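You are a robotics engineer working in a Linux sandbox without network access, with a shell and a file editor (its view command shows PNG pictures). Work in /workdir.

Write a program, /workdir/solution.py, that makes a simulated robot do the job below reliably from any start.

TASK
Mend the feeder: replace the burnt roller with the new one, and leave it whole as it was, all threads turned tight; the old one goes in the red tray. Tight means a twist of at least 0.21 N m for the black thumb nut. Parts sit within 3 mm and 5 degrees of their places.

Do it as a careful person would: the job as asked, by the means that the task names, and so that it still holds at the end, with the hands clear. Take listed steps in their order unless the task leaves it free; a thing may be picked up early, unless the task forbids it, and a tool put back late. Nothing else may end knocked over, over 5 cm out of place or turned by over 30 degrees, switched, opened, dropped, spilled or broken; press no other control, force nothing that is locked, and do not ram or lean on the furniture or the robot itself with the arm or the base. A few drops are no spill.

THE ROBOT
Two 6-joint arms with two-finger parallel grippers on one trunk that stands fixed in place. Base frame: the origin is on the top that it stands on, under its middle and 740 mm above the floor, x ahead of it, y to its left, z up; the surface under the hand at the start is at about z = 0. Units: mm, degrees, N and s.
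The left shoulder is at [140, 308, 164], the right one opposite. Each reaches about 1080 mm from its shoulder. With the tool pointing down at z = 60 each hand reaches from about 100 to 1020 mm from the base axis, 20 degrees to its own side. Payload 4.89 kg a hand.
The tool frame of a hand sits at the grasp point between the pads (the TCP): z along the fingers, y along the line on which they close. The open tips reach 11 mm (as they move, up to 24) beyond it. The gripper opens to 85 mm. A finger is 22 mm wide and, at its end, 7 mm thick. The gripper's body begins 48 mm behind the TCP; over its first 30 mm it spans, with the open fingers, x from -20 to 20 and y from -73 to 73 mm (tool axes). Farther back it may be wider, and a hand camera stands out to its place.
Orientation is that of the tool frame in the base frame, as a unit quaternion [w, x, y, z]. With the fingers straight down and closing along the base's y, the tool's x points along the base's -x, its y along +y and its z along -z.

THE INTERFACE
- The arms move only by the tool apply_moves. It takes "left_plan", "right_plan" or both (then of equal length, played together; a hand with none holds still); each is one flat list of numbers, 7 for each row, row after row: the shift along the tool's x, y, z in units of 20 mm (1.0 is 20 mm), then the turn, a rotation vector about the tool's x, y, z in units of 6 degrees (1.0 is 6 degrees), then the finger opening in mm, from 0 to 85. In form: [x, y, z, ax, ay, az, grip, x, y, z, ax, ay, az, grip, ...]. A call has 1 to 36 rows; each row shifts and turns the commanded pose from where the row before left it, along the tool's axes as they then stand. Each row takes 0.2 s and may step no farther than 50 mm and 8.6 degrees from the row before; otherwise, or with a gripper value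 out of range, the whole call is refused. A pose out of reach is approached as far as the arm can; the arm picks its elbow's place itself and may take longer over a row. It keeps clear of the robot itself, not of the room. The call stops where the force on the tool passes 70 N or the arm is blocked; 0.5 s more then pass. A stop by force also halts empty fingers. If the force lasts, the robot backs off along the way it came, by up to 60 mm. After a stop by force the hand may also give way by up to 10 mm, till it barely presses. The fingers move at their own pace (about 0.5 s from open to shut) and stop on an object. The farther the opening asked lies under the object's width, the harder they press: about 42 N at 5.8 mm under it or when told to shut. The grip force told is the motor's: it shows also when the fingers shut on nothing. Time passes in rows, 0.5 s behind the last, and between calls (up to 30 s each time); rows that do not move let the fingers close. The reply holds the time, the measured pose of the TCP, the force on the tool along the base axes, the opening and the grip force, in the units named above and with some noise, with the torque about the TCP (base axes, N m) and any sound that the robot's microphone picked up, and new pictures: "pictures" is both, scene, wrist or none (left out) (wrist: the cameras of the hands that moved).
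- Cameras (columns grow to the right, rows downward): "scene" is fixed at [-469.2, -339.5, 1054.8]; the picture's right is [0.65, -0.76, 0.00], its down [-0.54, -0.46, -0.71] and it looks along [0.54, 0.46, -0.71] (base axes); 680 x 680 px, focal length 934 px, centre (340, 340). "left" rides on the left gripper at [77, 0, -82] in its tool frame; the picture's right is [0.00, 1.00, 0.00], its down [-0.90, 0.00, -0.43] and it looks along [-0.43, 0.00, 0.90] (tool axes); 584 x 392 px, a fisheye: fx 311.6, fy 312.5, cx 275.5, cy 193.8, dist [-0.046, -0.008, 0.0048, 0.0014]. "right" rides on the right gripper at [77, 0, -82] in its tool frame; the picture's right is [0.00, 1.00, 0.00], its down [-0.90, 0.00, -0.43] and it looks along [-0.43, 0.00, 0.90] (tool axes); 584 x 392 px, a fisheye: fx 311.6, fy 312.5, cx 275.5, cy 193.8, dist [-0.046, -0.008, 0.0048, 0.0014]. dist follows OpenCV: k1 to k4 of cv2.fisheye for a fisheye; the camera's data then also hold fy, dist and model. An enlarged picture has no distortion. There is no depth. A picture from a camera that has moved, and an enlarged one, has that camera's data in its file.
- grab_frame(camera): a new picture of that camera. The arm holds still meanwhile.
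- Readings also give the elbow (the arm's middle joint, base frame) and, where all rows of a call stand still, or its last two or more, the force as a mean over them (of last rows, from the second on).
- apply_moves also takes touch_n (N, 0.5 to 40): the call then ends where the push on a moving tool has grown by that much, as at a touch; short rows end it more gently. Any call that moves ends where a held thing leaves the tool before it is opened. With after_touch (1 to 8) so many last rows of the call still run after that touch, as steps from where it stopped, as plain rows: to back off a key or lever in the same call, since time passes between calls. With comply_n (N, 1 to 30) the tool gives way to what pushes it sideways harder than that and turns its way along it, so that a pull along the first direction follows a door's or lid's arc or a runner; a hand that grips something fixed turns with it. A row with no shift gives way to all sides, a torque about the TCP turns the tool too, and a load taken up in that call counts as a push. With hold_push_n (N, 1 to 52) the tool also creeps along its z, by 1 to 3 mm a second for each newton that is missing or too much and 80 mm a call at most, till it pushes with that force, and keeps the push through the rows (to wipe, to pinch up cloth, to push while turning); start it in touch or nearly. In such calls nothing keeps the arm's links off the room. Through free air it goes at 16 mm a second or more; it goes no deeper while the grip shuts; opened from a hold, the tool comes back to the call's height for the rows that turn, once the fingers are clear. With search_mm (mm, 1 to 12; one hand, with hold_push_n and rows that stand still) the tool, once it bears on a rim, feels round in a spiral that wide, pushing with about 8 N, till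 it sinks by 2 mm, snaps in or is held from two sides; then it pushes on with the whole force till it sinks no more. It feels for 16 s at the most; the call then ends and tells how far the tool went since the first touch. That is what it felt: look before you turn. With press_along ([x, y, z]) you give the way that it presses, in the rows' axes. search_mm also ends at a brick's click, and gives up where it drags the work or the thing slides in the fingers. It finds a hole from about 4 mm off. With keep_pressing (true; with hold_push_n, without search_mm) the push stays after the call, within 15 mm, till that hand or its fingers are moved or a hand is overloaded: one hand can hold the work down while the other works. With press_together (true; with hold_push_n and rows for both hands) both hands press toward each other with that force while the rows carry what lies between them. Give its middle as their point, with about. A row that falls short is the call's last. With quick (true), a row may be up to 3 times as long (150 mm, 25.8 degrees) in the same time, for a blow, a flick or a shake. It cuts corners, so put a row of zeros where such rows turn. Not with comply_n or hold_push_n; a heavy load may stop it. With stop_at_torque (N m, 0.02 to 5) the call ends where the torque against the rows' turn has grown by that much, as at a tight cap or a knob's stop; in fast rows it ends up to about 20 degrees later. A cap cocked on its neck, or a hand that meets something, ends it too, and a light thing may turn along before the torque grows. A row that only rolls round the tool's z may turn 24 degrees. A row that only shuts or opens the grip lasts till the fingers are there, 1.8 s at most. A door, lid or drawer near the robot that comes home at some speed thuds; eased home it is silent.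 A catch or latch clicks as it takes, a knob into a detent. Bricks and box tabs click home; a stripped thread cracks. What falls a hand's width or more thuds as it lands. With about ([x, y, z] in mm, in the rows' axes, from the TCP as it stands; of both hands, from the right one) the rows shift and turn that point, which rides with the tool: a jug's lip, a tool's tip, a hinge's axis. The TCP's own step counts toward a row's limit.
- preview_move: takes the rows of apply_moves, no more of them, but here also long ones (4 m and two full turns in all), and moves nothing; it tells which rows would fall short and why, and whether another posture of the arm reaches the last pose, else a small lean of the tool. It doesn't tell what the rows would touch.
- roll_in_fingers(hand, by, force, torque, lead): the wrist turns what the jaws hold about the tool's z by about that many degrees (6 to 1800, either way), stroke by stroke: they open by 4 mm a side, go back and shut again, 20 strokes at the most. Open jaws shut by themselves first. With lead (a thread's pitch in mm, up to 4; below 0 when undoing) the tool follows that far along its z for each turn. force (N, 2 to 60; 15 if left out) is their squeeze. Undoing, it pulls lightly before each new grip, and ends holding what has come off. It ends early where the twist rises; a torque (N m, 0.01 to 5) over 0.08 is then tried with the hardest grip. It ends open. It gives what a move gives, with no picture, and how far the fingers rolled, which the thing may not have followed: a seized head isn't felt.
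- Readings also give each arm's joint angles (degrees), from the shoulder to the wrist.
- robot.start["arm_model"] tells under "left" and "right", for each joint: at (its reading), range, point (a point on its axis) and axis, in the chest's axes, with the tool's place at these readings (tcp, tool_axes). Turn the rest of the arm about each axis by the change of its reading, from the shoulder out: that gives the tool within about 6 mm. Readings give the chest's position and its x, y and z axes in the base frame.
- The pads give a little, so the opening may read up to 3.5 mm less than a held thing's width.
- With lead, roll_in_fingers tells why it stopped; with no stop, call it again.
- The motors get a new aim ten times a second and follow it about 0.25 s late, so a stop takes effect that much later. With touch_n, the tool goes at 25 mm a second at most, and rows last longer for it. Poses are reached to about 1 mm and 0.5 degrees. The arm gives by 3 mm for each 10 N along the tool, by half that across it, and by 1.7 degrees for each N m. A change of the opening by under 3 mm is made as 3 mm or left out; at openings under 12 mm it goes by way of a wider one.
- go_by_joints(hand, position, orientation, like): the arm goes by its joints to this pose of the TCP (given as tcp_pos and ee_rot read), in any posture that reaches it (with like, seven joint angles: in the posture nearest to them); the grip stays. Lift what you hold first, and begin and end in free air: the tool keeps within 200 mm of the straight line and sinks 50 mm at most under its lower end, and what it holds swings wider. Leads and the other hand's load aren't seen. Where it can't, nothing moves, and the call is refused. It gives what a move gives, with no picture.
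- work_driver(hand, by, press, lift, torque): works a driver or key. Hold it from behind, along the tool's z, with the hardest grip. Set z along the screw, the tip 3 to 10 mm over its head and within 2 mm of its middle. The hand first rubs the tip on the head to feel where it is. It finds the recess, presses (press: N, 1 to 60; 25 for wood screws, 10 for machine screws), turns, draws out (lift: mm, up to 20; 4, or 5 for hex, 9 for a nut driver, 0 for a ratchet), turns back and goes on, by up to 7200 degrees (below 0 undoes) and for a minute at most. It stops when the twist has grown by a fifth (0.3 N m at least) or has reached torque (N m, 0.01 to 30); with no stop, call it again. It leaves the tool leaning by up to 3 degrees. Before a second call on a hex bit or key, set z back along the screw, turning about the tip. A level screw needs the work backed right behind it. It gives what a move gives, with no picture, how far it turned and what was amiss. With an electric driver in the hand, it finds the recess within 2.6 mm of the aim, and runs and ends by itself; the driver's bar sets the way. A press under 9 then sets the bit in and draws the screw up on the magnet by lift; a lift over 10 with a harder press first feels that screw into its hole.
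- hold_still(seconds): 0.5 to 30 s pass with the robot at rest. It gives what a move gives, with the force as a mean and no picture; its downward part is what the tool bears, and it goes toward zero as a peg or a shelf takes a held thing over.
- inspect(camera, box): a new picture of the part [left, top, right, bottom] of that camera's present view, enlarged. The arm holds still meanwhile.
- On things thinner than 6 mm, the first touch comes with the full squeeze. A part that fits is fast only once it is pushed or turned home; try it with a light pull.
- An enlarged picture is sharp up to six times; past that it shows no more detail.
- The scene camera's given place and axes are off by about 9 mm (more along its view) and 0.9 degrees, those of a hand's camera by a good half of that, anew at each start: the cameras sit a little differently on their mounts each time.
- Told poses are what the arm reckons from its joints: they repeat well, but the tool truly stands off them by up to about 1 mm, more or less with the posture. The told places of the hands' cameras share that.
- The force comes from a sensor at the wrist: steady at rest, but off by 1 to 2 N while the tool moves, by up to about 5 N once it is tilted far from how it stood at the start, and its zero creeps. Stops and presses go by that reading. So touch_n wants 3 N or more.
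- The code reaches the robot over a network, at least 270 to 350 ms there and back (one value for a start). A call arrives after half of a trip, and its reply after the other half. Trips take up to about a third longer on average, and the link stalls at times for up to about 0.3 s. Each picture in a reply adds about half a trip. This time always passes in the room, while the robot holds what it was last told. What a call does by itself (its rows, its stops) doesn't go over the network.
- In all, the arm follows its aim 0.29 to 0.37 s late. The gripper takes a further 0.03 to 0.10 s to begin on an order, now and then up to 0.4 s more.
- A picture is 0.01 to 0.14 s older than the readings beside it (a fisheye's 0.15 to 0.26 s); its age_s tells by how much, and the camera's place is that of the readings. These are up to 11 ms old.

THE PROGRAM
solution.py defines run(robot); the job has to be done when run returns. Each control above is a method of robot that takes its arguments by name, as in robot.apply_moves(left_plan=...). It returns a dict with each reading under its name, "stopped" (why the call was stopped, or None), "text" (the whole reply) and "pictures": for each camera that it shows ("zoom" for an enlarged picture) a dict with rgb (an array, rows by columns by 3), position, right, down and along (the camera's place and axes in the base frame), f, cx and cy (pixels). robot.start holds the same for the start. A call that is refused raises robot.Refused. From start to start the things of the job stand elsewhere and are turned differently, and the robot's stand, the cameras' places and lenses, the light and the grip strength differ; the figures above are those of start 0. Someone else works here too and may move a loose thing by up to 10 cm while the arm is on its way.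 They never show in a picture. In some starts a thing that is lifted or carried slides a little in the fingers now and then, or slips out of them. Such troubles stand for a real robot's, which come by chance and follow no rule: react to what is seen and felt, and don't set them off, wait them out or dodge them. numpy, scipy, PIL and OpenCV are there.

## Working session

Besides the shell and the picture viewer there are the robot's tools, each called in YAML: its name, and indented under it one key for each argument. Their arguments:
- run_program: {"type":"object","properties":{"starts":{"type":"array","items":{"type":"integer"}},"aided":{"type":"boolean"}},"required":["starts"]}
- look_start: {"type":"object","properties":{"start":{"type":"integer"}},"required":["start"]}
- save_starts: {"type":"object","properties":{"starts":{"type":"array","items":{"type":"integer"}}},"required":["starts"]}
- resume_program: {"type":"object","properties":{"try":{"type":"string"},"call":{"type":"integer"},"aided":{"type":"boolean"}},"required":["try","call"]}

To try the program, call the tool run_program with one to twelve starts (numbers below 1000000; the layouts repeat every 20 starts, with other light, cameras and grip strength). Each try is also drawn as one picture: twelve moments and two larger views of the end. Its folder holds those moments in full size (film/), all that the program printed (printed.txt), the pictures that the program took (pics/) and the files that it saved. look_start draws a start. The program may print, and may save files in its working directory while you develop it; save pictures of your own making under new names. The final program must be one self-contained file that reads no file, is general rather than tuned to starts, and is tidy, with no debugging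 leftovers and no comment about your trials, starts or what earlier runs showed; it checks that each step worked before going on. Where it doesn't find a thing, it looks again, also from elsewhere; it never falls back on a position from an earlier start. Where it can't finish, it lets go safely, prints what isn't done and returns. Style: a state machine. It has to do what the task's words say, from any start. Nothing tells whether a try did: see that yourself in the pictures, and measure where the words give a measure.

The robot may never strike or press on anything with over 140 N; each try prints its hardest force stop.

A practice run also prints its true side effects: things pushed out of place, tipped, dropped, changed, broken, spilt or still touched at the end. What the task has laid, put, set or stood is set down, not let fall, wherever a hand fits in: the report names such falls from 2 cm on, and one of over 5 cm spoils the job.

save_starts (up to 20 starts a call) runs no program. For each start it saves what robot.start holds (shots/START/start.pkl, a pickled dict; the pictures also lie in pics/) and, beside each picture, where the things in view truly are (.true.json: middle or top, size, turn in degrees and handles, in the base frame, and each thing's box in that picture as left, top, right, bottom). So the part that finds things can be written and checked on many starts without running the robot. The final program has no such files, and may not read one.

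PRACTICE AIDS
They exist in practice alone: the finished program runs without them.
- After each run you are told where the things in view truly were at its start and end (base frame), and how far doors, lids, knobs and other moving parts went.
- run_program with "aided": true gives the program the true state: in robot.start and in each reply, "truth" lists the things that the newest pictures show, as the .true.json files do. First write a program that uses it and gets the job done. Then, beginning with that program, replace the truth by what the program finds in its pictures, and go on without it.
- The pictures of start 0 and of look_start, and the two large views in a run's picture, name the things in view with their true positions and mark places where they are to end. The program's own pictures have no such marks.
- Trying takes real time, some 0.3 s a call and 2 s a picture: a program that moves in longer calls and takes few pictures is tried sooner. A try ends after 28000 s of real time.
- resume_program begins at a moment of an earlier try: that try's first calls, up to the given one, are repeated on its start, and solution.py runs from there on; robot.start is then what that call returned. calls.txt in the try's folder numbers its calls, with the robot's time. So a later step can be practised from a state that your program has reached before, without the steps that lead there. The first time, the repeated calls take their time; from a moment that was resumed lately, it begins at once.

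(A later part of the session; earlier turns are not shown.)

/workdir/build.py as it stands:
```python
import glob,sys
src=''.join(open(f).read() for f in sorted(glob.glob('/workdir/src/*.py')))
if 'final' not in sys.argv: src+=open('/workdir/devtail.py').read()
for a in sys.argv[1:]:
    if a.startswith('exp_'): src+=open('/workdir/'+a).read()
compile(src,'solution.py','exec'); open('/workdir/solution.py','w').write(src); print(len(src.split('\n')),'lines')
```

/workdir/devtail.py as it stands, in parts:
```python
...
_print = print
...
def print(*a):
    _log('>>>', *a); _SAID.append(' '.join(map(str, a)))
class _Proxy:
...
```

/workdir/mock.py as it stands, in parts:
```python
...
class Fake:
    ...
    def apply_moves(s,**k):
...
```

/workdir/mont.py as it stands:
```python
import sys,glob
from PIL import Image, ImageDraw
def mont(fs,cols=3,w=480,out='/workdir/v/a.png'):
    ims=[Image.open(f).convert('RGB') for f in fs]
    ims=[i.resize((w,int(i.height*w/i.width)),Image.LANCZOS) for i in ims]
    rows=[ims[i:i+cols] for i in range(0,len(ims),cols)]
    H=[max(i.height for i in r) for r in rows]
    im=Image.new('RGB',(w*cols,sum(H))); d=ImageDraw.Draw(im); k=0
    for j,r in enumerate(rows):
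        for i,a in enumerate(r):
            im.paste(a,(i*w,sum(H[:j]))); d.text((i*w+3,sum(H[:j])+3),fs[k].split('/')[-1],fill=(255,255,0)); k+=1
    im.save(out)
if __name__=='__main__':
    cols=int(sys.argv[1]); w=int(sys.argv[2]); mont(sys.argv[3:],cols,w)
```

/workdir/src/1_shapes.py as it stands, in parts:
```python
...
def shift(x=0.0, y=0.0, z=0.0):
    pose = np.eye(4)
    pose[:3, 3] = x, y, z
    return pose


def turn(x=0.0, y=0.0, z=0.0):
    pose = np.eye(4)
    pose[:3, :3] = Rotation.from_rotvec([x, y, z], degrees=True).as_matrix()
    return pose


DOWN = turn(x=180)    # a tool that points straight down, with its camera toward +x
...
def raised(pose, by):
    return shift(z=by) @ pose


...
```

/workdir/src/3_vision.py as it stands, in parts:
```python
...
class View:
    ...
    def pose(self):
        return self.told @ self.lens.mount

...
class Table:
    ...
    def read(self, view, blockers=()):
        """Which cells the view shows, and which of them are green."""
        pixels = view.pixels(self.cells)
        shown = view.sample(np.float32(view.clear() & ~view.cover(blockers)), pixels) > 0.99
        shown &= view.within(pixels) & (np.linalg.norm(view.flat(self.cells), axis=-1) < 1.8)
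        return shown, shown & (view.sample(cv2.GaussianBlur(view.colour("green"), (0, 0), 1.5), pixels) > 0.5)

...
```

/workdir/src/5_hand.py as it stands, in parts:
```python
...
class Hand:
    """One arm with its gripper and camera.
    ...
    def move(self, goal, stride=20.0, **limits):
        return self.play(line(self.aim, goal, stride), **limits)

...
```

```bash
cd /workdir && sed -n '255,290p' runs/018_start337/log.txt | cut -c1-230; grep FIT runs/018_start337/log.txt | cut -c1-170 | sed -n '2,60p' | grep -i "roller\|collar"; grep -n "burnt\|pick r" runs/018_start337/log.txt | sed -n '15,40p' | cut -c1-200
```

```text
295 t641 reach_for<pick r3 [420.6, -560.5, 137.6] y-150.3 l0.1 F [0.3, 0.3, -0.1] T [-0.05, 0.04, 0.0] g 59.1 0.0  
   FIT f031_reach_for_roller sup 0.99 step [0.07, 0.19, 0.0, 0.0, 0.0, 0.0] at [420.9, -560.5, 0.0] -150.3 
297 t643 go_down_on<pick r1 [421.6, -560.2, 123.2] y-150.3 l0.2 F [0.2, 0.1, -0.1] T [-0.03, 0.02, 0.0] g 59.1 0.0  
298 t647 go_down_on<pick r15 [421.1, -560.4, 48.2] y-150.3 l0.1 F [0.1, 0.3, 0.2] T [-0.04, 0.01, 0.02] g 59.1 0.2 {'touch_n': 8} 
   FIT f032_is_still_there_roller sup 0.99 step [-0.37, -0.26, 0.0, 0.0, 0.0, 0.04] at [421.1, -560.1, 0.0] -150.2 
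300 t650 close_on<pick r1 [420.9, -560.2, 48.4] y-150.3 l0.1 F [-0.19, 0.25, 0.24] T [0.0, -0.02, 0.03] g 42.9 45.7  
   FIT f033_grip_as_seen_roller sup 0.99 step [-0.01, 0.55, 0.15, 0.11, -0.29, 0.02] at [421.0, -560.7, 0.2] -150.3 
302 t652 take_up<pick r6 [421.0, -560.3, 108.4] y-150.3 l0.1 F [0.1, 0.1, -1.9] T [-0.02, 0.02, 0.01] g 42.9 44.4  
304 t658 mount r22 [269.8, -272.0, 178.4] y-90.2 l0.2 F [0.1, -0.1, -1.2] T [0.01, 0.01, 0.02] g 42.9 45.0  
   FIT f034_grip_as_seen_roller sup 0.20 step [2.63, 0.2, -2.36, -0.17, -5.24, 0.0] at [270.0, -274.6, 127.6] -90.2 
>>> The new roller has slid in the fingers; taking it anew.
307 t665 park r21 [420.6, -559.9, 138.3] y-150.1 l0.1 F [0.2, -0.3, -1.0] T [0.04, 0.02, 0.03] g 42.9 44.1  
309 t670 set_down<park r19 [420.7, -560.2, 67.5] y-150.1 l0.1 F [-0.2, -0.2, 0.5] T [-0.02, -0.01, 0.02] g 42.9 43.7 {'touch_n': 6} stopped in row 17 (right hand): touch
>>> Setback in PARK: the new roller found no footing.
310 t676 recover r24 [420.3, -560.0, 185.3] y-150.1 l0.1 F [0.0, 0.1, -1.9] T [-0.01, 0.0, 0.0] g 42.9 44.0 {'touch_n': 30} 
312 t678 park r4 [420.4, -560.2, 138.4] y-150.1 l0.1 F [0.3, -0.2, -1.5] T [0.04, 0.03, 0.03] g 42.9 44.2  
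314 t683 set_down<park r20 [420.2, -560.0, 67.5] y-150.1 l0.1 F [-0.4, -0.1, 0.1] T [0.04, 0.0, 0.03] g 42.9 44.0 {'touch_n': 6} stopped in row 18 (right hand): touch
>>> Setback in PARK: the new roller found no footing.
315 t689 recover r24 [420.4, -559.7, 185.5] y-150.1 l0.2 F [-0.1, 0.2, -1.8] T [-0.04, -0.01, 0.0] g 42.9 44.2 {'touch_n': 30} 
317 t692 park r4 [420.3, -559.6, 138.3] y-150.1 l0.1 F [0.1, 0.2, -1.2] T [-0.03, 0.02, 0.01] g 42.9 44.2  
319 t696 set_down<park r19 [420.7, -560.1, 67.5] y-150.1 l0.1 F [0.0, -0.5, 0.2] T [0.07, -0.04, 0.03] g 42.9 44.0 {'touch_n': 6} stopped in row 17 (right hand): touch
>>> Setback in PARK: the new roller found no footing.
320 t702 recover r24 [420.5, -560.4, 185.3] y-150.1 l0.1 F [-0.1, 0.0, -1.7] T [-0.02, -0.01, -0.01] g 42.9 44.1 {'touch_n': 30} 
322 t705 park r4 [419.9, -559.8, 138.4] y-150.1 l0.1 F [0.2, 0.0, -1.2] T [-0.01, 0.01, 0.02] g 42.9 43.7  
324 t710 set_down<park r20 [420.4, -559.9, 67.4] y-150.1 l0.1 F [0.0, 0.0, 0.1] T [0.01, -0.01, 0.02] g 42.9 44.5 {'touch_n': 6} stopped in row 18 (right hand): touch
>>> Setback in PARK: the new roller found no footing.
325 t716 recover r24 [420.2, -559.7, 185.0] y-150.1 l0.1 F [-0.1, 0.2, -1.9] T [-0.03, -0.02, 0.01] g 42.9 43.9 {'touch_n': 30} 
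327 t718 park r4 [420.4, -560.0, 138.4] y-150.1 l0.1 F [-0.2, 0.4, -1.0] T [-0.06, -0.04, 0.02] g 42.9 43.8  
329 t723 set_down<park r19 [420.6, -560.1, 67.1] y-150.1 l0.1 F [0.3, -0.1, 0.3] T [-0.02, -0.01, 0.01] g 42.9 44.0 {'touch_n': 6} stopped in row 17 (right hand): touch
>>> Setback in PARK: the new roller found no footing.
330 t729 recover r24 [420.1, -560.1, 185.2] y-150.1 l0.1 F [0.1, -0.1, -1.9] T [0.02, 0.01, -0.02] g 42.9 44.0 {'touch_n': 30} 
332 t731 park r4 [420.2, -559.9, 138.9] y-150.1 l0.1 F [0.0, -0.1, -1.3] T [0.02, 0.01, 0.03] g 42.9 44.0  
334 t736 set_down<park r20 [420.3, -559.9, 67.4] y-150.1 l0.1 F [0.0, 0.3, -0.3] T [-0.03, -0.03, 0.02] g 42.9 44.4 {'touch_n': 6} stopped in row 18 (right hand): touch
>>> Setback in PARK: the new roller found no footing.
335 t742 recover r24 [419.9, -560.0, 185.1] y-150.6 l0.1 F [0.1, 0.2, -1.8] T [-0.04, 0.0, 0.0] g 42.9 44.0 {'touch_n': 30} 
337 t744 park r4 [419.9, -559.8, 138.8] y-150.6 l0.1 F [-0.3, -0.1, -1.5] T [0.01, -0.03, 0.01] g 42.9 44.1  
   FIT f015_reach_for_collar sup 0.96 step [0.33, 0.19, 0.0, 0.0, 0.0, 0.0] at [270.4, -272.6, 66.0] -90.3 
   FIT f016_set_down_collar sup 0.90 step [0.71, 0.44, 0.0, 0.0, 0.0, 0.0] at [120.8, -100.0, 0.0] -30.3 
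   FIT f017_reach_for_roller sup 0.99 step [0.15, 0.34, 0.0, 0.0, 0.0, 0.0] at [270.6, -272.4, 18.0] -90.3 
   FIT f019_set_down_roller sup 0.99 step [-0.63, 0.7, 0.0, 0.0, 0.0, -0.0] at [272.6, -503.0, 4.0] -146.4 
   FIT f020_reach_for_roller sup 0.99 step [5.31, 3.92, 0.0, 0.0, 0.0, 0.0] at [246.4, 92.3, 0.0] -30.1 
   FIT f021_reach_for_roller sup 0.99 step [0.51, -0.06, 0.0, 0.0, 0.0, 0.0] at [246.8, 92.0, 0.0] -30.1 
   FIT f022_is_still_there_roller sup 0.99 step [-0.66, 0.07, 0.0, 0.0, 0.0, -0.01] at [246.3, 92.4, 0.0] -30.1 
   FIT f023_grip_as_seen_roller sup 0.99 step [-0.47, 0.36, 0.13, 0.05, -0.04, 0.01] at [246.4, 92.3, 0.1] -30.3 
   FIT f024_grip_as_seen_roller sup 0.73 step [-0.17, 0.33, 0.5, -0.17, -0.39, 0.01] at [270.3, -272.1, 130.1] -89.8 
   FIT f025_set_down_roller sup 0.93 step [-1.08, 0.21, 0.0, 0.0, 0.0, 0.0] at [421.0, -559.6, 0.0] -150.3 
   FIT f026_reach_for_roller sup 0.98 step [-0.03, 0.24, 0.0, 0.0, 0.0, 0.0] at [421.2, -559.8, 0.0] -150.3 
   FIT f027_is_still_there_roller sup 0.99 step [-0.48, 0.04, 0.0, 0.0, 0.0, 0.02] at [421.6, -559.6, 0.0] -150.2 
   FIT f028_grip_as_seen_roller sup 0.99 step [-0.46, 0.52, -0.06, -0.07, -0.36, 0.04] at [421.7, -559.8, -0.1] -150.3 
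   FIT f029_grip_as_seen_roller sup 0.81 step [0.91, 0.83, -0.21, -0.17, -0.74, 0.02] at [270.4, -273.1, 130.2] -90.1 
   FIT f030_set_down_roller sup 0.92 step [-0.61, 0.72, 0.0, 0.0, 0.0, 0.0] at [420.9, -560.3, 0.0] -150.3 
   FIT f031_reach_for_roller sup 0.99 step [0.07, 0.19, 0.0, 0.0, 0.0, 0.0] at [420.9, -560.5, 0.0] -150.3 
   FIT f032_is_still_there_roller sup 0.99 step [-0.37, -0.26, 0.0, 0.0, 0.0, 0.04] at [421.1, -560.1, 0.0] -150.2 
   FIT f033_grip_as_seen_roller sup 0.99 step [-0.01, 0.55, 0.15, 0.11, -0.29, 0.02] at [421.0, -560.7, 0.2] -150.3 
   FIT f034_grip_as_seen_roller sup 0.20 step [2.63, 0.2, -2.36, -0.17, -5.24, 0.0] at [270.0, -274.6, 127.6] -90.2 
107:131 t328 go_down_on<pick r1 [270.7, -271.8, 189.0] y-90.4 l0.0 F [0.3, 0.2, 0.1] T [-0.06, 0.03, 0.02] g 38.1 0.0  
108:132 t332 go_down_on<pick r15 [270.9, -272.0, 114.8] y-90.4 l0.1 F [0.0, 0.1, 0.4] T [-0.02, -0.02, 0.02] g 38.1 0.1 {'touch_n': 8} 
109:133 t333 close_on<pick r1 [269.9, -271.8, 114.8] y-90.4 l0.2 F [-2.93, -0.01, 1.19] T [-0.02, 0.12, 0.01] g 21.9 46.0  
110:134 t336 take_up<pick r11 [270.2, -272.2, 157.2] y-90.4 l0.1 F [-0.2, 0.3, -0.8] T [-0.05, -0.02, 0.0] g 21.9 45.7 {'touch_n': 40} heard: pop
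118:143 t354 reach_for<pick r1 [59.9, -140.3, 116.2] y-30.3 l0.1 F [0.23, 0.11, -0.53] T [0.0, 0.01, 0.02] g 50.0 0.0  
119:145 t358 reach_for<pick r11 [270.5, -250.6, 193.4] y-90.2 l0.3 F [0.1, 0.4, 0.0] T [-0.07, 0.02, 0.0] g 50.0 0.1  
121:147 t359 go_down_on<pick r1 [270.4, -250.3, 179.1] y-90.2 l0.1 F [0.1, 0.0, -0.1] T [0.0, 0.01, 0.01] g 50.0 0.1  
122:148 t363 go_down_on<pick r15 [270.2, -250.2, 104.0] y-90.2 l0.2 F [0.1, 0.3, 0.2] T [-0.04, 0.0, 0.01] g 50.0 0.1 {'touch_n': 8} 
123:149 t365 close_on<pick r1 [270.1, -250.2, 104.0] y-90.2 l0.2 F [-0.32, 0.16, 0.79] T [-0.16, 0.01, 0.0] g 34.0 46.0  
124:150 t369 take_up<pick r14 [270.0, -249.8, 156.6] y-90.2 l0.2 F [0.2, 0.1, -2.5] T [-0.02, 0.03, -0.01] g 34.0 45.5 {'touch_n': 40} 
133:162 t393 reach_for<pick r1 [270.9, -249.3, 189.8] y-45.3 l0.2 F [0.22, 0.45, -0.41] T [-0.03, 0.06, 0.0] g 40.5 0.1  
134:164 t396 reach_for<pick r8 [270.5, -272.2, 182.2] y-90.3 l0.0 F [0.0, 0.4, 0.1] T [-0.06, 0.02, 0.01] g 40.5 0.0  
136:166 t398 go_down_on<pick r2 [270.5, -272.2, 167.2] y-90.2 l0.2 F [0.5, 0.0, 0.3] T [0.01, 0.07, 0.02] g 40.5 0.2  
137:167 t402 go_down_on<pick r15 [270.4, -272.6, 91.9] y-90.2 l0.0 F [0.2, -0.1, 0.0] T [0.02, 0.03, 0.02] g 40.5 0.0 {'touch_n': 8} 
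138:168 t403 close_on<pick r1 [270.2, -272.6, 92.0] y-90.2 l0.0 F [-0.24, -0.06, 0.33] T [0.0, 0.04, 0.02] g 24.0 45.3  
139:169 t407 take_up<pick r17 [270.4, -272.2, 156.7] y-90.2 l0.0 F [0.0, -0.2, -0.7] T [0.03, 0.0, -0.01] g 24.0 45.4 {'touch_n': 40} 
147:178 t425 reach_for<pick r1 [120.2, -100.4, 115.7] y-30.4 l0.2 F [-0.08, 0.14, -0.31] T [-0.01, -0.01, 0.0] g 58.9 0.1  
148:180 t429 reach_for<pick r12 [269.7, -271.8, 156.1] y-90.5 l0.3 F [-0.1, 0.6, -0.1] T [-0.09, 0.01, 0.01] g 58.9 0.0  
150:182 t431 go_down_on<pick r2 [270.3, -272.5, 141.1] y-90.5 l0.2 F [0.0, 0.0, 0.0] T [0.01, 0.01, 0.02] g 58.9 0.0  
151:183 t435 go_down_on<pick r16 [270.6, -272.8, 66.0] y-90.5 l0.2 F [0.2, 0.1, 0.3] T [-0.01, 0.03, 0.03] g 58.9 0.2 {'touch_n': 8} 
152:184 t437 close_on<pick r1 [270.3, -272.7, 66.1] y-90.1 l0.3 F [-0.64, -0.45, 0.47] T [-0.04, 0.0, 0.01] g 42.9 45.7  
153:185 t444 take_up<pick r28 [270.3, -272.5, 178.8] y-90.1 l0.3 F [0.0, -0.1, -1.7] T [0.02, 0.0, -0.01] g 42.9 45.5 {'touch_n': 40} 
161:>>> The burnt roller is in the red tray.
162:194 t462 reach_for<pick r1 [272.0, -502.9, 141.8] y-146.3 l0.2 F [0.09, -0.03, -0.22] T [0.01, 0.01, -0.01] g 59.1 0.0  
163:196 t470 reach_for<pick r33 [239.0, 91.1, 138.4] y-30.1 l0.5 F [0.5, -0.2, 0.3] T [0.04, 0.06, 0.01] g 59.1 0.1  
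165:199 t473 reach_for<pick r3 [245.9, 92.2, 138.2] y-30.1 l0.6 F [-0.4, 0.3, -0.2] T [-0.04, -0.07, 0.01] g 59.1 0.1  
```

```bash
cd /workdir && ls runs/018_start337/ | tr '\n' ' '; python3 mont.py 4 300 $(ls runs/018_start337/f02[2-4]*.jpg runs/018_start337/f03[0-9]*.jpg | head -12)
```

```text
calls.txt f001_match_guard_guard.jpg f001_match_guard_guard.pkl f002_match_guard_guard.jpg f002_match_guard_guard.pkl f003_unscrew_nut.jpg f003_unscrew_nut.pkl f004_set_down_nut.jpg f004_set_down_nut.pkl f005_unscrew_nut.jpg f005_unscrew_nut.pkl f006_set_down_nut.jpg f006_set_down_nut.pkl f007_reach_for_guard.jpg f007_reach_for_guard.pkl f008_set_down_guard.jpg f008_set_down_guard.pkl f009_reach_for_cap.jpg f009_reach_for_cap.pkl f010_set_down_cap.jpg f010_set_down_cap.pkl f011_reach_for_cap.jpg f011_reach_for_cap.pkl f012_set_down_cap.jpg f012_set_down_cap.pkl f013_reach_for_bar.jpg f013_reach_for_bar.pkl f014_set_down_bar.jpg f014_set_down_bar.pkl f015_reach_for_collar.jpg f015_reach_for_collar.pkl f016_set_down_collar.jpg f016_set_down_collar.pkl f017_reach_for_roller.jpg f017_reach_for_roller.pkl f018_scrap_tray.jpg f018_scrap_tray.pkl f019_set_down_roller.jpg f019_set_down_roller.pkl f020_reach_for_roller.jpg f020_reach_for_roller.pkl f021_reach_for_roller.jpg f021_reach_for_roller.pkl f022_is_still_there_roller.jpg f022_is_still_there_roller.pkl f023_grip_as_seen_roller.jpg f023_grip_as_seen_roller.pkl f024_grip_as_seen_roller.jpg f024_grip_as_seen_roller.pkl f025_set_down_roller.jpg f025_set_down_roller.pkl f026_reach_for_roller.jpg f026_reach_for_roller.pkl f027_is_still_there_roller.jpg f027_is_still_there_roller.pkl f028_grip_as_seen_roller.jpg f028_grip_as_seen_roller.pkl f029_grip_as_seen_roller.jpg f029_grip_as_seen_roller.pkl f030_set_down_roller.jpg f030_set_down_roller.pkl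 f031_reach_for_roller.jpg f031_reach_for_roller.pkl f032_is_still_there_roller.jpg f032_is_still_there_roller.pkl f033_grip_as_seen_roller.jpg f033_grip_as_seen_roller.pkl f034_grip_as_seen_roller.jpg f034_grip_as_seen_roller.pkl film film.png log.txt pics printed.txt solution.py 
```

View /workdir/v/a.png

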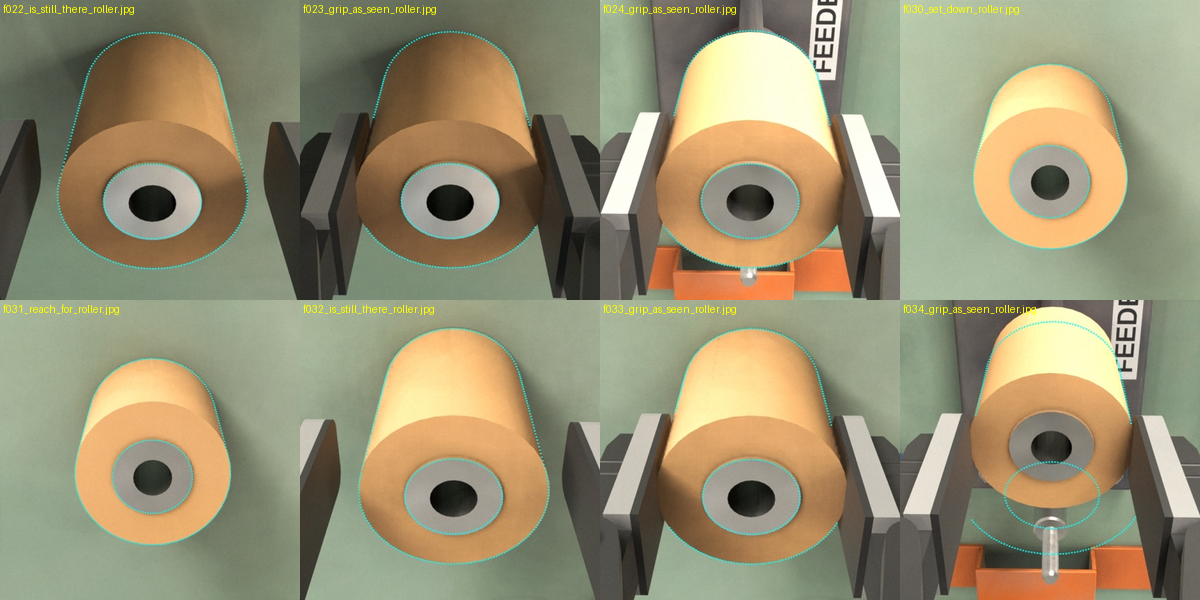

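```bash
cd /workdir && python3 - <<'EOF'
import glob,re
for f in sorted(glob.glob('runs/01[58]_*/log.txt')):
    out=[];n=0;zs=[]
    for l in open(f):
        if 'thread_on<mount' in l and ("'touch_n': 5" in l or "'touch_n': 7" in l):
            n+=1
        if l.startswith('>>>') and n:
            out.append(l.split()[3 if 'new' in l or 'thumb' in l or 'bridge' in l else 2][:4]+str(n)); n=0
    print(f[5:17],' '.join(out))
EOF
grep -B1 "has slid" runs/018_*/log.txt | grep FIT | cut -c5-170; grep -h "FIT.*grip_as_seen" runs/018_*/log.txt | awk '{split($2,a,"_"); k=a[5]; s[k]=s[k]" "$4} END{for(k in s) print k, s[k]}'
```

```text
015_start101 roll5 coll1 bar1 cap1 cap1 guar1 nut1 nut1
015_start102 roll5 coll1 bar1 cap1 cap1 guar1 nut1 nut2
015_start103 roll2 coll1 bar1 cap1 cap1 guar1 nut1 nut2
015_start104 
015_start106 roll6 coll4 bar1 cap1 cap1 guar1 nut4 nut1
015_start107 roll2 coll3 bar1 cap1 cap2 guar1 nut1 nut1
015_start109 roll4 coll1 bar1 cap1 cap1 guar1 nut2 nut1
015_start110 roll2 coll1
015_start111 roll4 coll1 bar1 cap1 cap1 guar1 nut2 nut3
015_start114 roll2 coll1 bar1 cap1 cap1 guar3 nut1 nut1
015_start116 roll2 coll1 bar1 cap1 cap1 guar1 nut1 nut1
015_start118 roll6 coll4 bar3 cap1 cap1 guar4 nut1 nut4
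018_start320 roll2 coll1 bar1 cap1 cap1 guar1 nut2 nut1
018_start322 roll2 coll1 bar3 cap1 cap1 guar1 nut1 nut3
018_start324 roll6 coll4
018_start325 roll6 coll1 bar1 cap1 cap1 guar1 nut2 nut1
018_start326 roll6 coll1 bar1 cap1 cap1 guar1 nut1 nut6
018_start328 roll6 coll4 bar1 cap1 cap1 guar1 nut1 nut3
018_start330 roll2 coll1 bar1 cap1 cap1 guar1 nut1 nut1
018_start332 roll5 coll1 bar1 cap1 cap1 guar1 nut4 nut1
018_start333 roll4 coll4 bar1 cap1 cap1 guar1 nut3 nut4
018_start335 roll6 coll3
018_start337 MOUN13 MOUN13
018_start339 roll2 coll1 bar1 cap1 cap4 guar1 nut1 nut1
/018_start322/log.txt-   FIT f041_grip_as_seen_cap sup 0.95 step [1.51, -0.52, -4.25, 0.03, -1.56, -0.0] at [312.5, -284.2, 125.0] 134.7 
/018_start322/log.txt-   FIT f058_grip_as_seen_guard sup 0.96 step [0.74, -0.61, -4.79, -0.08, 0.21, -0.24] at [298.0, -271.6, 125.1] -45.5 
/018_start324/log.txt-   FIT f044_grip_as_seen_bar sup 0.91 step [0.15, 0.18, -2.59, 0.01, 0.39, 0.14] at [269.8, -149.6, 127.8] -90.0 
/018_start325/log.txt-   FIT f075_grip_as_seen_nut sup 0.98 step [-2.66, 0.68, 0.13, -0.04, 1.32, 0.45] at [266.2, -157.8, 130.0] 5.8 
/018_start326/log.txt-   FIT f060_grip_as_seen_nut sup 0.98 step [-1.28, -0.02, -0.25, -0.18, 0.77, -0.99] at [289.3, -263.3, 129.5] -17.9 
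/018_start333/log.txt-   FIT f059_grip_as_seen_nut sup 0.98 step [0.1, 0.51, 0.3, 0.07, 1.09, 1.61] at [271.9, -41.3, 130.1] -71.1 
/018_start333/log.txt-   FIT f064_grip_as_seen_nut sup 0.98 step [0.13, 0.74, 0.67, 0.01, 1.24, 1.79] at [271.2, -40.7, 130.6] -71.0 
/018_start333/log.txt-   FIT f069_grip_as_seen_nut sup 0.98 step [0.14, 0.66, 0.32, 0.03, 1.4, 1.87] at [271.0, -41.5, 130.7] -70.7 
/018_start333/log.txt-   FIT f074_grip_as_seen_nut sup 0.98 step [-0.3, 0.72, 0.45, 0.03, 1.42, 2.44] at [271.2, -41.1, 130.0] -70.3 
/018_start337/log.txt-   FIT f034_grip_as_seen_roller sup 0.20 step [2.63, 0.2, -2.36, -0.17, -5.24, 0.0] at [270.0, -274.6, 127.6] -90.2 
guard  0.97 0.98 0.97 0.96 0.97 0.97 0.96 0.97 0.54 0.84 0.96 0.96 0.58 0.89 0.92 0.97 0.97 0.98 0.97 0.97
cap  0.94 0.94 0.90 0.95 0.94 0.95 0.94 0.94 0.91 0.72 0.94 0.94 0.94 0.96 0.94 0.94 0.94 0.94 0.94 0.94 0.94 0.89 0.85 0.89 0.89 0.89 0.88 0.94 0.94 0.94 0.95 0.95 0.94 0.94 0.95 0.95 0.90 0.95
nut  0.87 0.98 0.93 0.98 0.81 0.98 0.94 0.98 0.93 0.98 0.85 0.98 0.94 0.98 0.90 0.98 0.92 0.98 0.90 0.98 0.91 0.98 0.90 0.98 0.94 0.98 0.85 0.98 0.93 0.98 0.88 0.98 0.73 0.98 0.91 0.98 0.94 0.98 0.95 0.98 0.97 0.88 0.98 0.95 0.98 0.88 0.98
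roller  0.97 0.99 0.98 0.99 0.99 0.99 0.95 0.98 0.99 0.98 0.99 0.93 0.99 0.95 0.99 0.97 0.99 0.99 0.99 0.83 0.97 0.99 0.99 0.73 0.99 0.81 0.99 0.20 0.99 0.97
bar  0.99 1.00 0.60 0.81 0.66 0.62 0.66 0.91 0.99 0.95 0.99 0.68 0.99 0.87 0.80 0.98 0.66 0.61 1.00 0.95 0.99 0.99
collar  0.89 0.94 0.94 0.94 0.95 0.91 0.95 0.96 0.89 0.94 0.93 0.94 0.96 0.96 0.95 0.95 0.95 0.86 0.89 0.89 0.93 0.93
```

```bash
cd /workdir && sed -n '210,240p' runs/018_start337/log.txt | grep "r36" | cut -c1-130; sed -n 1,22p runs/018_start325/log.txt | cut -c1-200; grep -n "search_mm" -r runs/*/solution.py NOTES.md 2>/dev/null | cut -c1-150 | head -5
```

```text
259 t578 thread_on<mount r36 [270.3, -272.3, 144.1] y-90.2 l0.2 F [0.0, 0.2, 0.7] T [0.03, 0.09, 0.0] g 42.9 46.2 {'touch_n': 5} s
261 t581 thread_on<mount r36 [271.3, -271.5, 144.8] y-90.2 l0.2 F [-0.5, 0.0, 0.0] T [-0.03, 0.04, 0.01] g 42.9 46.1 {'touch_n': 5
263 t585 thread_on<mount r36 [269.8, -271.5, 143.8] y-90.2 l0.0 F [0.5, 0.1, -1.1] T [-0.02, 0.06, 0.01] g 42.9 46.1 {'touch_n': 5
265 t588 thread_on<mount r36 [269.5, -272.7, 144.8] y-90.2 l0.0 F [0.3, 0.1, -1.8] T [-0.01, 0.04, 0.0] g 42.9 45.7 {'touch_n': 5}
267 t591 thread_on<mount r36 [270.2, -273.5, 145.3] y-90.2 l0.0 F [0.0, -0.1, 0.2] T [0.02, 0.04, 0.01] g 42.9 45.5 {'touch_n': 5}
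269 t594 thread_on<mount r36 [271.1, -273.1, 145.3] y-90.2 l0.0 F [-0.2, 0.1, 0.1] T [-0.03, 0.0, -0.01] g 42.9 46.0 {'touch_n': 5
271 t597 thread_on<mount r36 [271.9, -272.3, 145.2] y-90.2 l0.0 F [-0.2, 0.2, 0.3] T [-0.04, 0.04, 0.01] g 42.9 46.0 {'touch_n': 5
273 t600 thread_on<mount r36 [268.5, -270.7, 145.2] y-90.2 l0.0 F [-0.3, -0.1, 0.4] T [0.0, 0.0, 0.02] g 42.9 45.7 {'touch_n': 5} 
275 t603 thread_on<mount r36 [268.5, -272.8, 145.1] y-90.2 l0.0 F [-0.2, 0.1, 0.2] T [-0.02, 0.02, 0.01] g 42.9 45.2 {'touch_n': 5
277 t606 thread_on<mount r36 [269.9, -274.8, 145.2] y-90.2 l0.0 F [-0.3, 0.2, 0.1] T [-0.05, 0.01, 0.01] g 42.9 46.1 {'touch_n': 5
1 t2 survey l3 [559.6, -30.2, 409.8] y179.9 l0.1 F [-0.2, -0.5, -0.8] T [0.08, -0.02, 0.0] g 85.1 0.1  
2 t3 survey r3 [519.6, -574.9, 409.9] y-180.0 l0.3 F [-0.5, -0.4, 0.0] T [0.05, -0.06, -0.04] g 85.1 0.0  
4 t8 survey l15 [259.8, 199.3, 409.6] y179.7 l24.7 F [0.3, -1.8, 0.4] T [0.25, 0.02, -0.03] g 85.1 0.1  
7 t14 survey r22 [259.6, -200.2, 409.7] y179.8 l24.8 F [-1.1, -0.1, -1.2] T [0.01, -0.09, -0.03] g 85.1 0.1  
10 t18 survey l6 [259.9, 200.0, 410.3] y179.8 l0.3 F [0.4, -0.1, -0.4] T [0.01, 0.06, -0.01] g 85.1 0.1  
13 t21 survey r6 [260.2, -199.9, 410.6] y179.8 l0.2 F [-0.9, -0.1, -0.7] T [-0.02, -0.14, -0.01] g 85.1 0.0  
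16 t26 survey l10 [260.3, 200.2, 409.5] y-120.1 l10.0 F [-0.5, -0.3, -0.5] T [0.03, -0.08, 0.02] g 85.1 0.2  
19 t30 survey r10 [260.5, -200.4, 409.6] y120.1 l10.1 F [-0.1, 0.6, -0.5] T [-0.09, -0.02, 0.0] g 85.1 0.1  
22 t37 survey l18 [260.5, 199.8, 409.7] y120.0 l9.8 F [-0.2, -0.4, 0.1] T [0.03, -0.01, 0.02] g 85.1 0.0  
25 t42 survey r18 [259.6, -200.4, 409.9] y-120.0 l10.0 F [0.0, 0.3, -0.4] T [-0.07, -0.01, -0.02] g 85.1 0.1  
>>> Setback in SURVEY: the feeder is nowhere to be seen.
27 t45 recover l1 [260.5, 199.8, 409.8] y120.0 l9.8 F [-0.08, -0.3, 0.23] T [0.06, -0.02, 0.02] g 85.1 0.0 {'touch_n': 30} 
28 t47 survey l1 [260.5, 199.8, 409.8] y120.0 l9.8 F [-0.2, -0.1, 0.1] T [-0.01, -0.02, 0.03] g 85.1 0.1  
29 t48 survey r1 [259.6, -200.4, 409.9] y-120.1 l10.0 F [-0.2, 0.33, -0.48] T [-0.09, -0.03, -0.01] g 85.1 0.0  
31 t52 survey l10 [260.4, 200.1, 409.8] y-179.8 l25.0 F [0.1, -0.8, 0.6] T [0.1, -0.01, 0.03] g 85.1 0.0  
34 t56 survey r10 [260.6, -200.0, 409.8] y179.9 l25.1 F [-1.1, 0.0, -1.1] T [-0.02, -0.08, -0.03] g 85.1 0.0  
37 t60 survey l6 [259.8, 200.4, 410.6] y-179.9 l0.3 F [0.2, 0.2, -0.3] T [-0.03, 0.03, -0.01] g 85.1 0.2  
40 t63 survey r6 [259.9, -199.9, 410.2] y179.9 l0.3 F [0.1, 0.4, 0.3] T [-0.06, 0.03, -0.01] g 85.1 0.0  
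43 t70 survey l10 [259.8, 200.3, 410.0] y-119.8 l10.0 F [-0.5, -0.1, -0.3] T [0.01, -0.06, 0.01] g 85.1 0.1  
46 t74 survey r10 [259.7, -199.7, 409.9] y119.9 l10.0 F [-0.8, 0.2, -0.4] T [-0.03, -0.12, -0.04] g 85.1 0.0  
49 t92 rest<survey l11 [345.4, 370.0, 559.8] y-162.8 l0.2 F [0.2, -0.2, -0.5] T [0.02, 0.01, -0.01] g 85.1 0.1  
51 t100 calibrate r29 [274.2, -250.0, 320.1] y-35.7 l0.1 F [-0.3, 0.3, -0.3] T [-0.04, -0.05, -0.01] g 85.1 0.1  
```

```bash
cd /workdir && cat > exp_thread.py <<'EOF'


def run(robot):
    robot.start["pictures"] = {"right": robot.grab_frame(camera="right")["pictures"]["right"]}
    P = _Proxy(robot); h = Hand(P, "right", [])
    top = shift(270.3, -272.4, 149.5) @ turn(z=-90) @ DOWN
    def back(off):
        h.move(raised(h.aim, 149.5 - h.aim[2, 3]), 5); h.move(shift(*off) @ top, 2)
    out = []
    for F in (10, 20):
        for off in ((0, 0), (1, 0), (0, 1), (-1, 0), (0, -1), (0, 2), (2, 0)):
            back(off); h.move(raised(h.aim, -16), 2, touch_n=F)
            out.append(f"F{F}{off}:{h.pose[2,3]:.1f}")
    _print(' '.join(out))
    for off, push in (((0, 0), 8), ((2.5, 0), 8), ((0, -3), 8), ((-2, 2), 5)):
        back(off); h.move(raised(h.aim, -3), 1, touch_n=4); t0 = P.t
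        r = P.apply_moves(right_plan=[0, 0, 0, 0, 0, 0, 0] * 3, hold_push_n=push, search_mm=4)
        _print(off, push, r['right_tcp_pos'], r['right_force'], f"{r['time'] - t0:.1f}s", r['stopped'], '|', ' / '.join(l for l in r['text'].split('\n') if not l.startswith(('left', 'right_', 'time', 'chest', 'right joints')))[:420])
        h.read(r); h.aim, h.doubt = h.pose, h.SCATTER
EOF
python3 build.py exp_thread.py; grep -n "^210\b\|^ *210" runs/018_start337/calls.txt | cut -c1-200
```

```text
1662 lines
210:210 493.0 s apply_moves
```

resume_program:
  try: "018_start337"
  call: 210
  aided: true

```text
start 337: the program ran to its end; ended at 670 s after 59 calls; force stops 0; side effects: none; picture: runs/019_start337/film.png
truly, at the start (base frame, mm): metal drive roller middle [270.0, -227.0, 42.0], turned -90.0 degrees; new roller middle [246.0, 92.0, 24.0], turned -91.0 degrees; bridge bar middle [270.0, -250.0, 83.0], turned -90.0 degrees; orange guard middle [270.0, -250.0, 100.0], turned -90.0 degrees; black thumb nut middle [270.0, -158.0, 100.0], turned -90.0 degrees; black thumb nut middle [270.0, -342.0, 100.0], turned -90.0 degrees; burnt roller middle [270.0, -272.0, 42.0], turned -90.0 degrees; scrap top [270.0, -502.0, 4.0], turned -118.0 degrees; red tray middle [270.0, -502.0, 18.0], turned -118.0 degrees; leaflet middle [536.0, -260.0, 133.0], turned -103.0 degrees
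truly, at the end (base frame, mm): metal drive roller middle [270.0, -227.0, 42.0], turned -90.0 degrees; new roller middle [270.0, -272.0, 42.0], turned -135.0 degrees; brass collar middle [270.0, -227.0, 72.0], turned -90.0 degrees; brass collar middle [121.0, -100.0, 6.0], turned -30.0 degrees; bridge bar middle [400.0, 41.0, 5.0], turned 0.0 degrees; orange guard middle [280.0, -40.0, 12.0], turned 0.0 degrees; blue shaft cap middle [381.0, -139.0, 7.0], turned -120.0 degrees; blue shaft cap middle [61.0, -140.0, 7.0], turned -30.0 degrees; black thumb nut middle [141.0, -160.0, 9.0], turned -132.0 degrees; black thumb nut middle [381.0, -220.0, 9.0], turned 4.0 degrees; burnt roller middle [272.0, -503.0, 28.0], turned -146.0 degrees; scrap top [270.0, -502.0, 4.0], turned -118.0 degrees; red tray middle [270.0, -502.0, 18.0], turned -118.0 degrees; leaflet middle [536.0, -260.0, 133.0], turned -103.0 degrees
F10(0, 0):133.5 F10(1, 0):133.5 F10(0, 1):133.4 F10(-1, 0):133.7 F10(0, -1):133.3 F10(0, 2):133.7 F10(2, 0):133.8 F20(0, 0):133.5 F20(1, 0):133.7 F20(0, 1):133.6 F20(-1, 0):133.8 F20(0, -1):133.3 F20(0, 2):133.3 F20(2, 0):133.6
(0, 0) 8 [274.2, -272.3, 120.7] [-2.3, -0.5, 9.6] 20.0s None | the right tool went since the first touch: [3.6, 0.5, 0.0]
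(2.5, 0) 8 [274.3, -269.1, 120.9] [-4.3, 0.5, 7.3] 19.7s None | the right tool went since the first touch: [1.5, 4.2, 0.0]
(0, -3) 8 [272.8, -275.1, 120.7] [-2.8, -0.2, 8.7] 19.6s None | the right tool went since the first touch: [1.7, 0.2, 0.0]
(-2, 2) 5 [266.0, -269.3, 121.0] [-2.0, 0.3, 5.9] 20.8s None | the right tool went since the first touch: [-2.1, 1.8, 0.0]
```

```bash
cd /workdir && sed -i 's/h = Hand(P, "right", \[\])/h = Hand(P, "right", []); h.opening = 0/' exp_thread.py && sed -i 's/{h.pose\[2,3\]:.1f}"/{h.pose[2,3]:.1f}g{h.gap:.0f}"/' exp_thread.py && python3 build.py exp_thread.py
```

```text
1662 lines
```

resume_program:
  try: "018_start337"
  call: 210

```text
start 337: the program ran to its end; ended at 628 s after 59 calls; force stops 0; side effects: fu roller is still touched; picture: runs/020_start337/film.png
truly, at the start (base frame, mm): metal drive roller middle [270.0, -227.0, 42.0], turned -90.0 degrees; new roller middle [246.0, 92.0, 24.0], turned -91.0 degrees; bridge bar middle [270.0, -250.0, 83.0], turned -90.0 degrees; orange guard middle [270.0, -250.0, 100.0], turned -90.0 degrees; black thumb nut middle [270.0, -158.0, 100.0], turned -90.0 degrees; black thumb nut middle [270.0, -342.0, 100.0], turned -90.0 degrees; burnt roller middle [270.0, -272.0, 42.0], turned -90.0 degrees; scrap top [270.0, -502.0, 4.0], turned -118.0 degrees; red tray middle [270.0, -502.0, 18.0], turned -118.0 degrees; leaflet middle [536.0, -260.0, 133.0], turned -103.0 degrees
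truly, at the end (base frame, mm): metal drive roller middle [270.0, -227.0, 42.0], turned -90.0 degrees; new roller middle [270.0, -271.0, 106.0], turned -156.0 degrees; brass collar middle [270.0, -227.0, 72.0], turned -90.0 degrees; brass collar middle [121.0, -100.0, 6.0], turned -30.0 degrees; bridge bar middle [400.0, 41.0, 5.0], turned 0.0 degrees; orange guard middle [280.0, -40.0, 12.0], turned 0.0 degrees; blue shaft cap middle [381.0, -139.0, 7.0], turned -120.0 degrees; blue shaft cap middle [61.0, -140.0, 7.0], turned -30.0 degrees; black thumb nut middle [141.0, -160.0, 9.0], turned -132.0 degrees; black thumb nut middle [381.0, -220.0, 9.0], turned 4.0 degrees; burnt roller middle [272.0, -503.0, 28.0], turned -146.0 degrees; scrap top [270.0, -502.0, 4.0], turned -118.0 degrees; red tray middle [270.0, -502.0, 18.0], turned -118.0 degrees; leaflet middle [536.0, -260.0, 133.0], turned -103.0 degrees
F10(0, 0):144.8g43 F10(1, 0):145.5g43 F10(0, 1):145.3g43 F10(-1, 0):133.6g43 F10(0, -1):144.7g43 F10(0, 2):145.4g43 F10(2, 0):145.5g43 F20(0, 0):133.7g43 F20(1, 0):145.3g43 F20(0, 1):145.4g43 F20(-1, 0):133.5g43 F20(0, -1):133.5g43 F20(0, 2):145.5g43 F20(2, 0):145.4g43
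(0, 0) 8 [269.7, -273.0, 66.5] [0.1, 0.2, -0.3] 9.3s None | the right tool went since the first touch: [-1.1, -0.5, -78.3]
(2.5, 0) 8 [269.4, -273.3, 66.3] [0.1, 0.1, -0.7] 14.1s None | the right tool went since the first touch: [-3.3, -0.7, -79.3]
(0, -3) 8 [269.6, -273.2, 66.4] [-0.3, 0.5, -1.1] 11.1s None | the right tool went since the first touch: [-1.8, 1.7, -78.7]
(-2, 2) 5 [269.7, -271.5, 129.5] [0.6, 0.5, -0.4] 7.9s stopped in row 3 (right hand): it sank and bears again, or is held from two sides; the commanded pose is now the measured one | the right tool went since the first touch: [1.2, -1.3, -15.4] / stopped in row 3 (right hand): it sank and bears again, or is held from two sides; the commanded pose is now the measured one
```

```bash
cd /workdir; ls runs/018_start325/pics | head -24 | tr '\n' ' '; python3 mont.py 3 440 $(ls runs/018_start325/pics/*right.png | head -9)
```

```text
000_left.json 000_left.png 000_right.json 000_right.png 000_scene.json 000_scene.png 006_left.json 006_left.png 010_right.json 010_right.png 013_left.json 013_left.png 017_right.json 017_right.png 020_left.json 020_left.png 024_right.json 024_right.png 028_left.json 028_left.png 033_right.json 033_right.png 040_left.json 040_left.png 
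```

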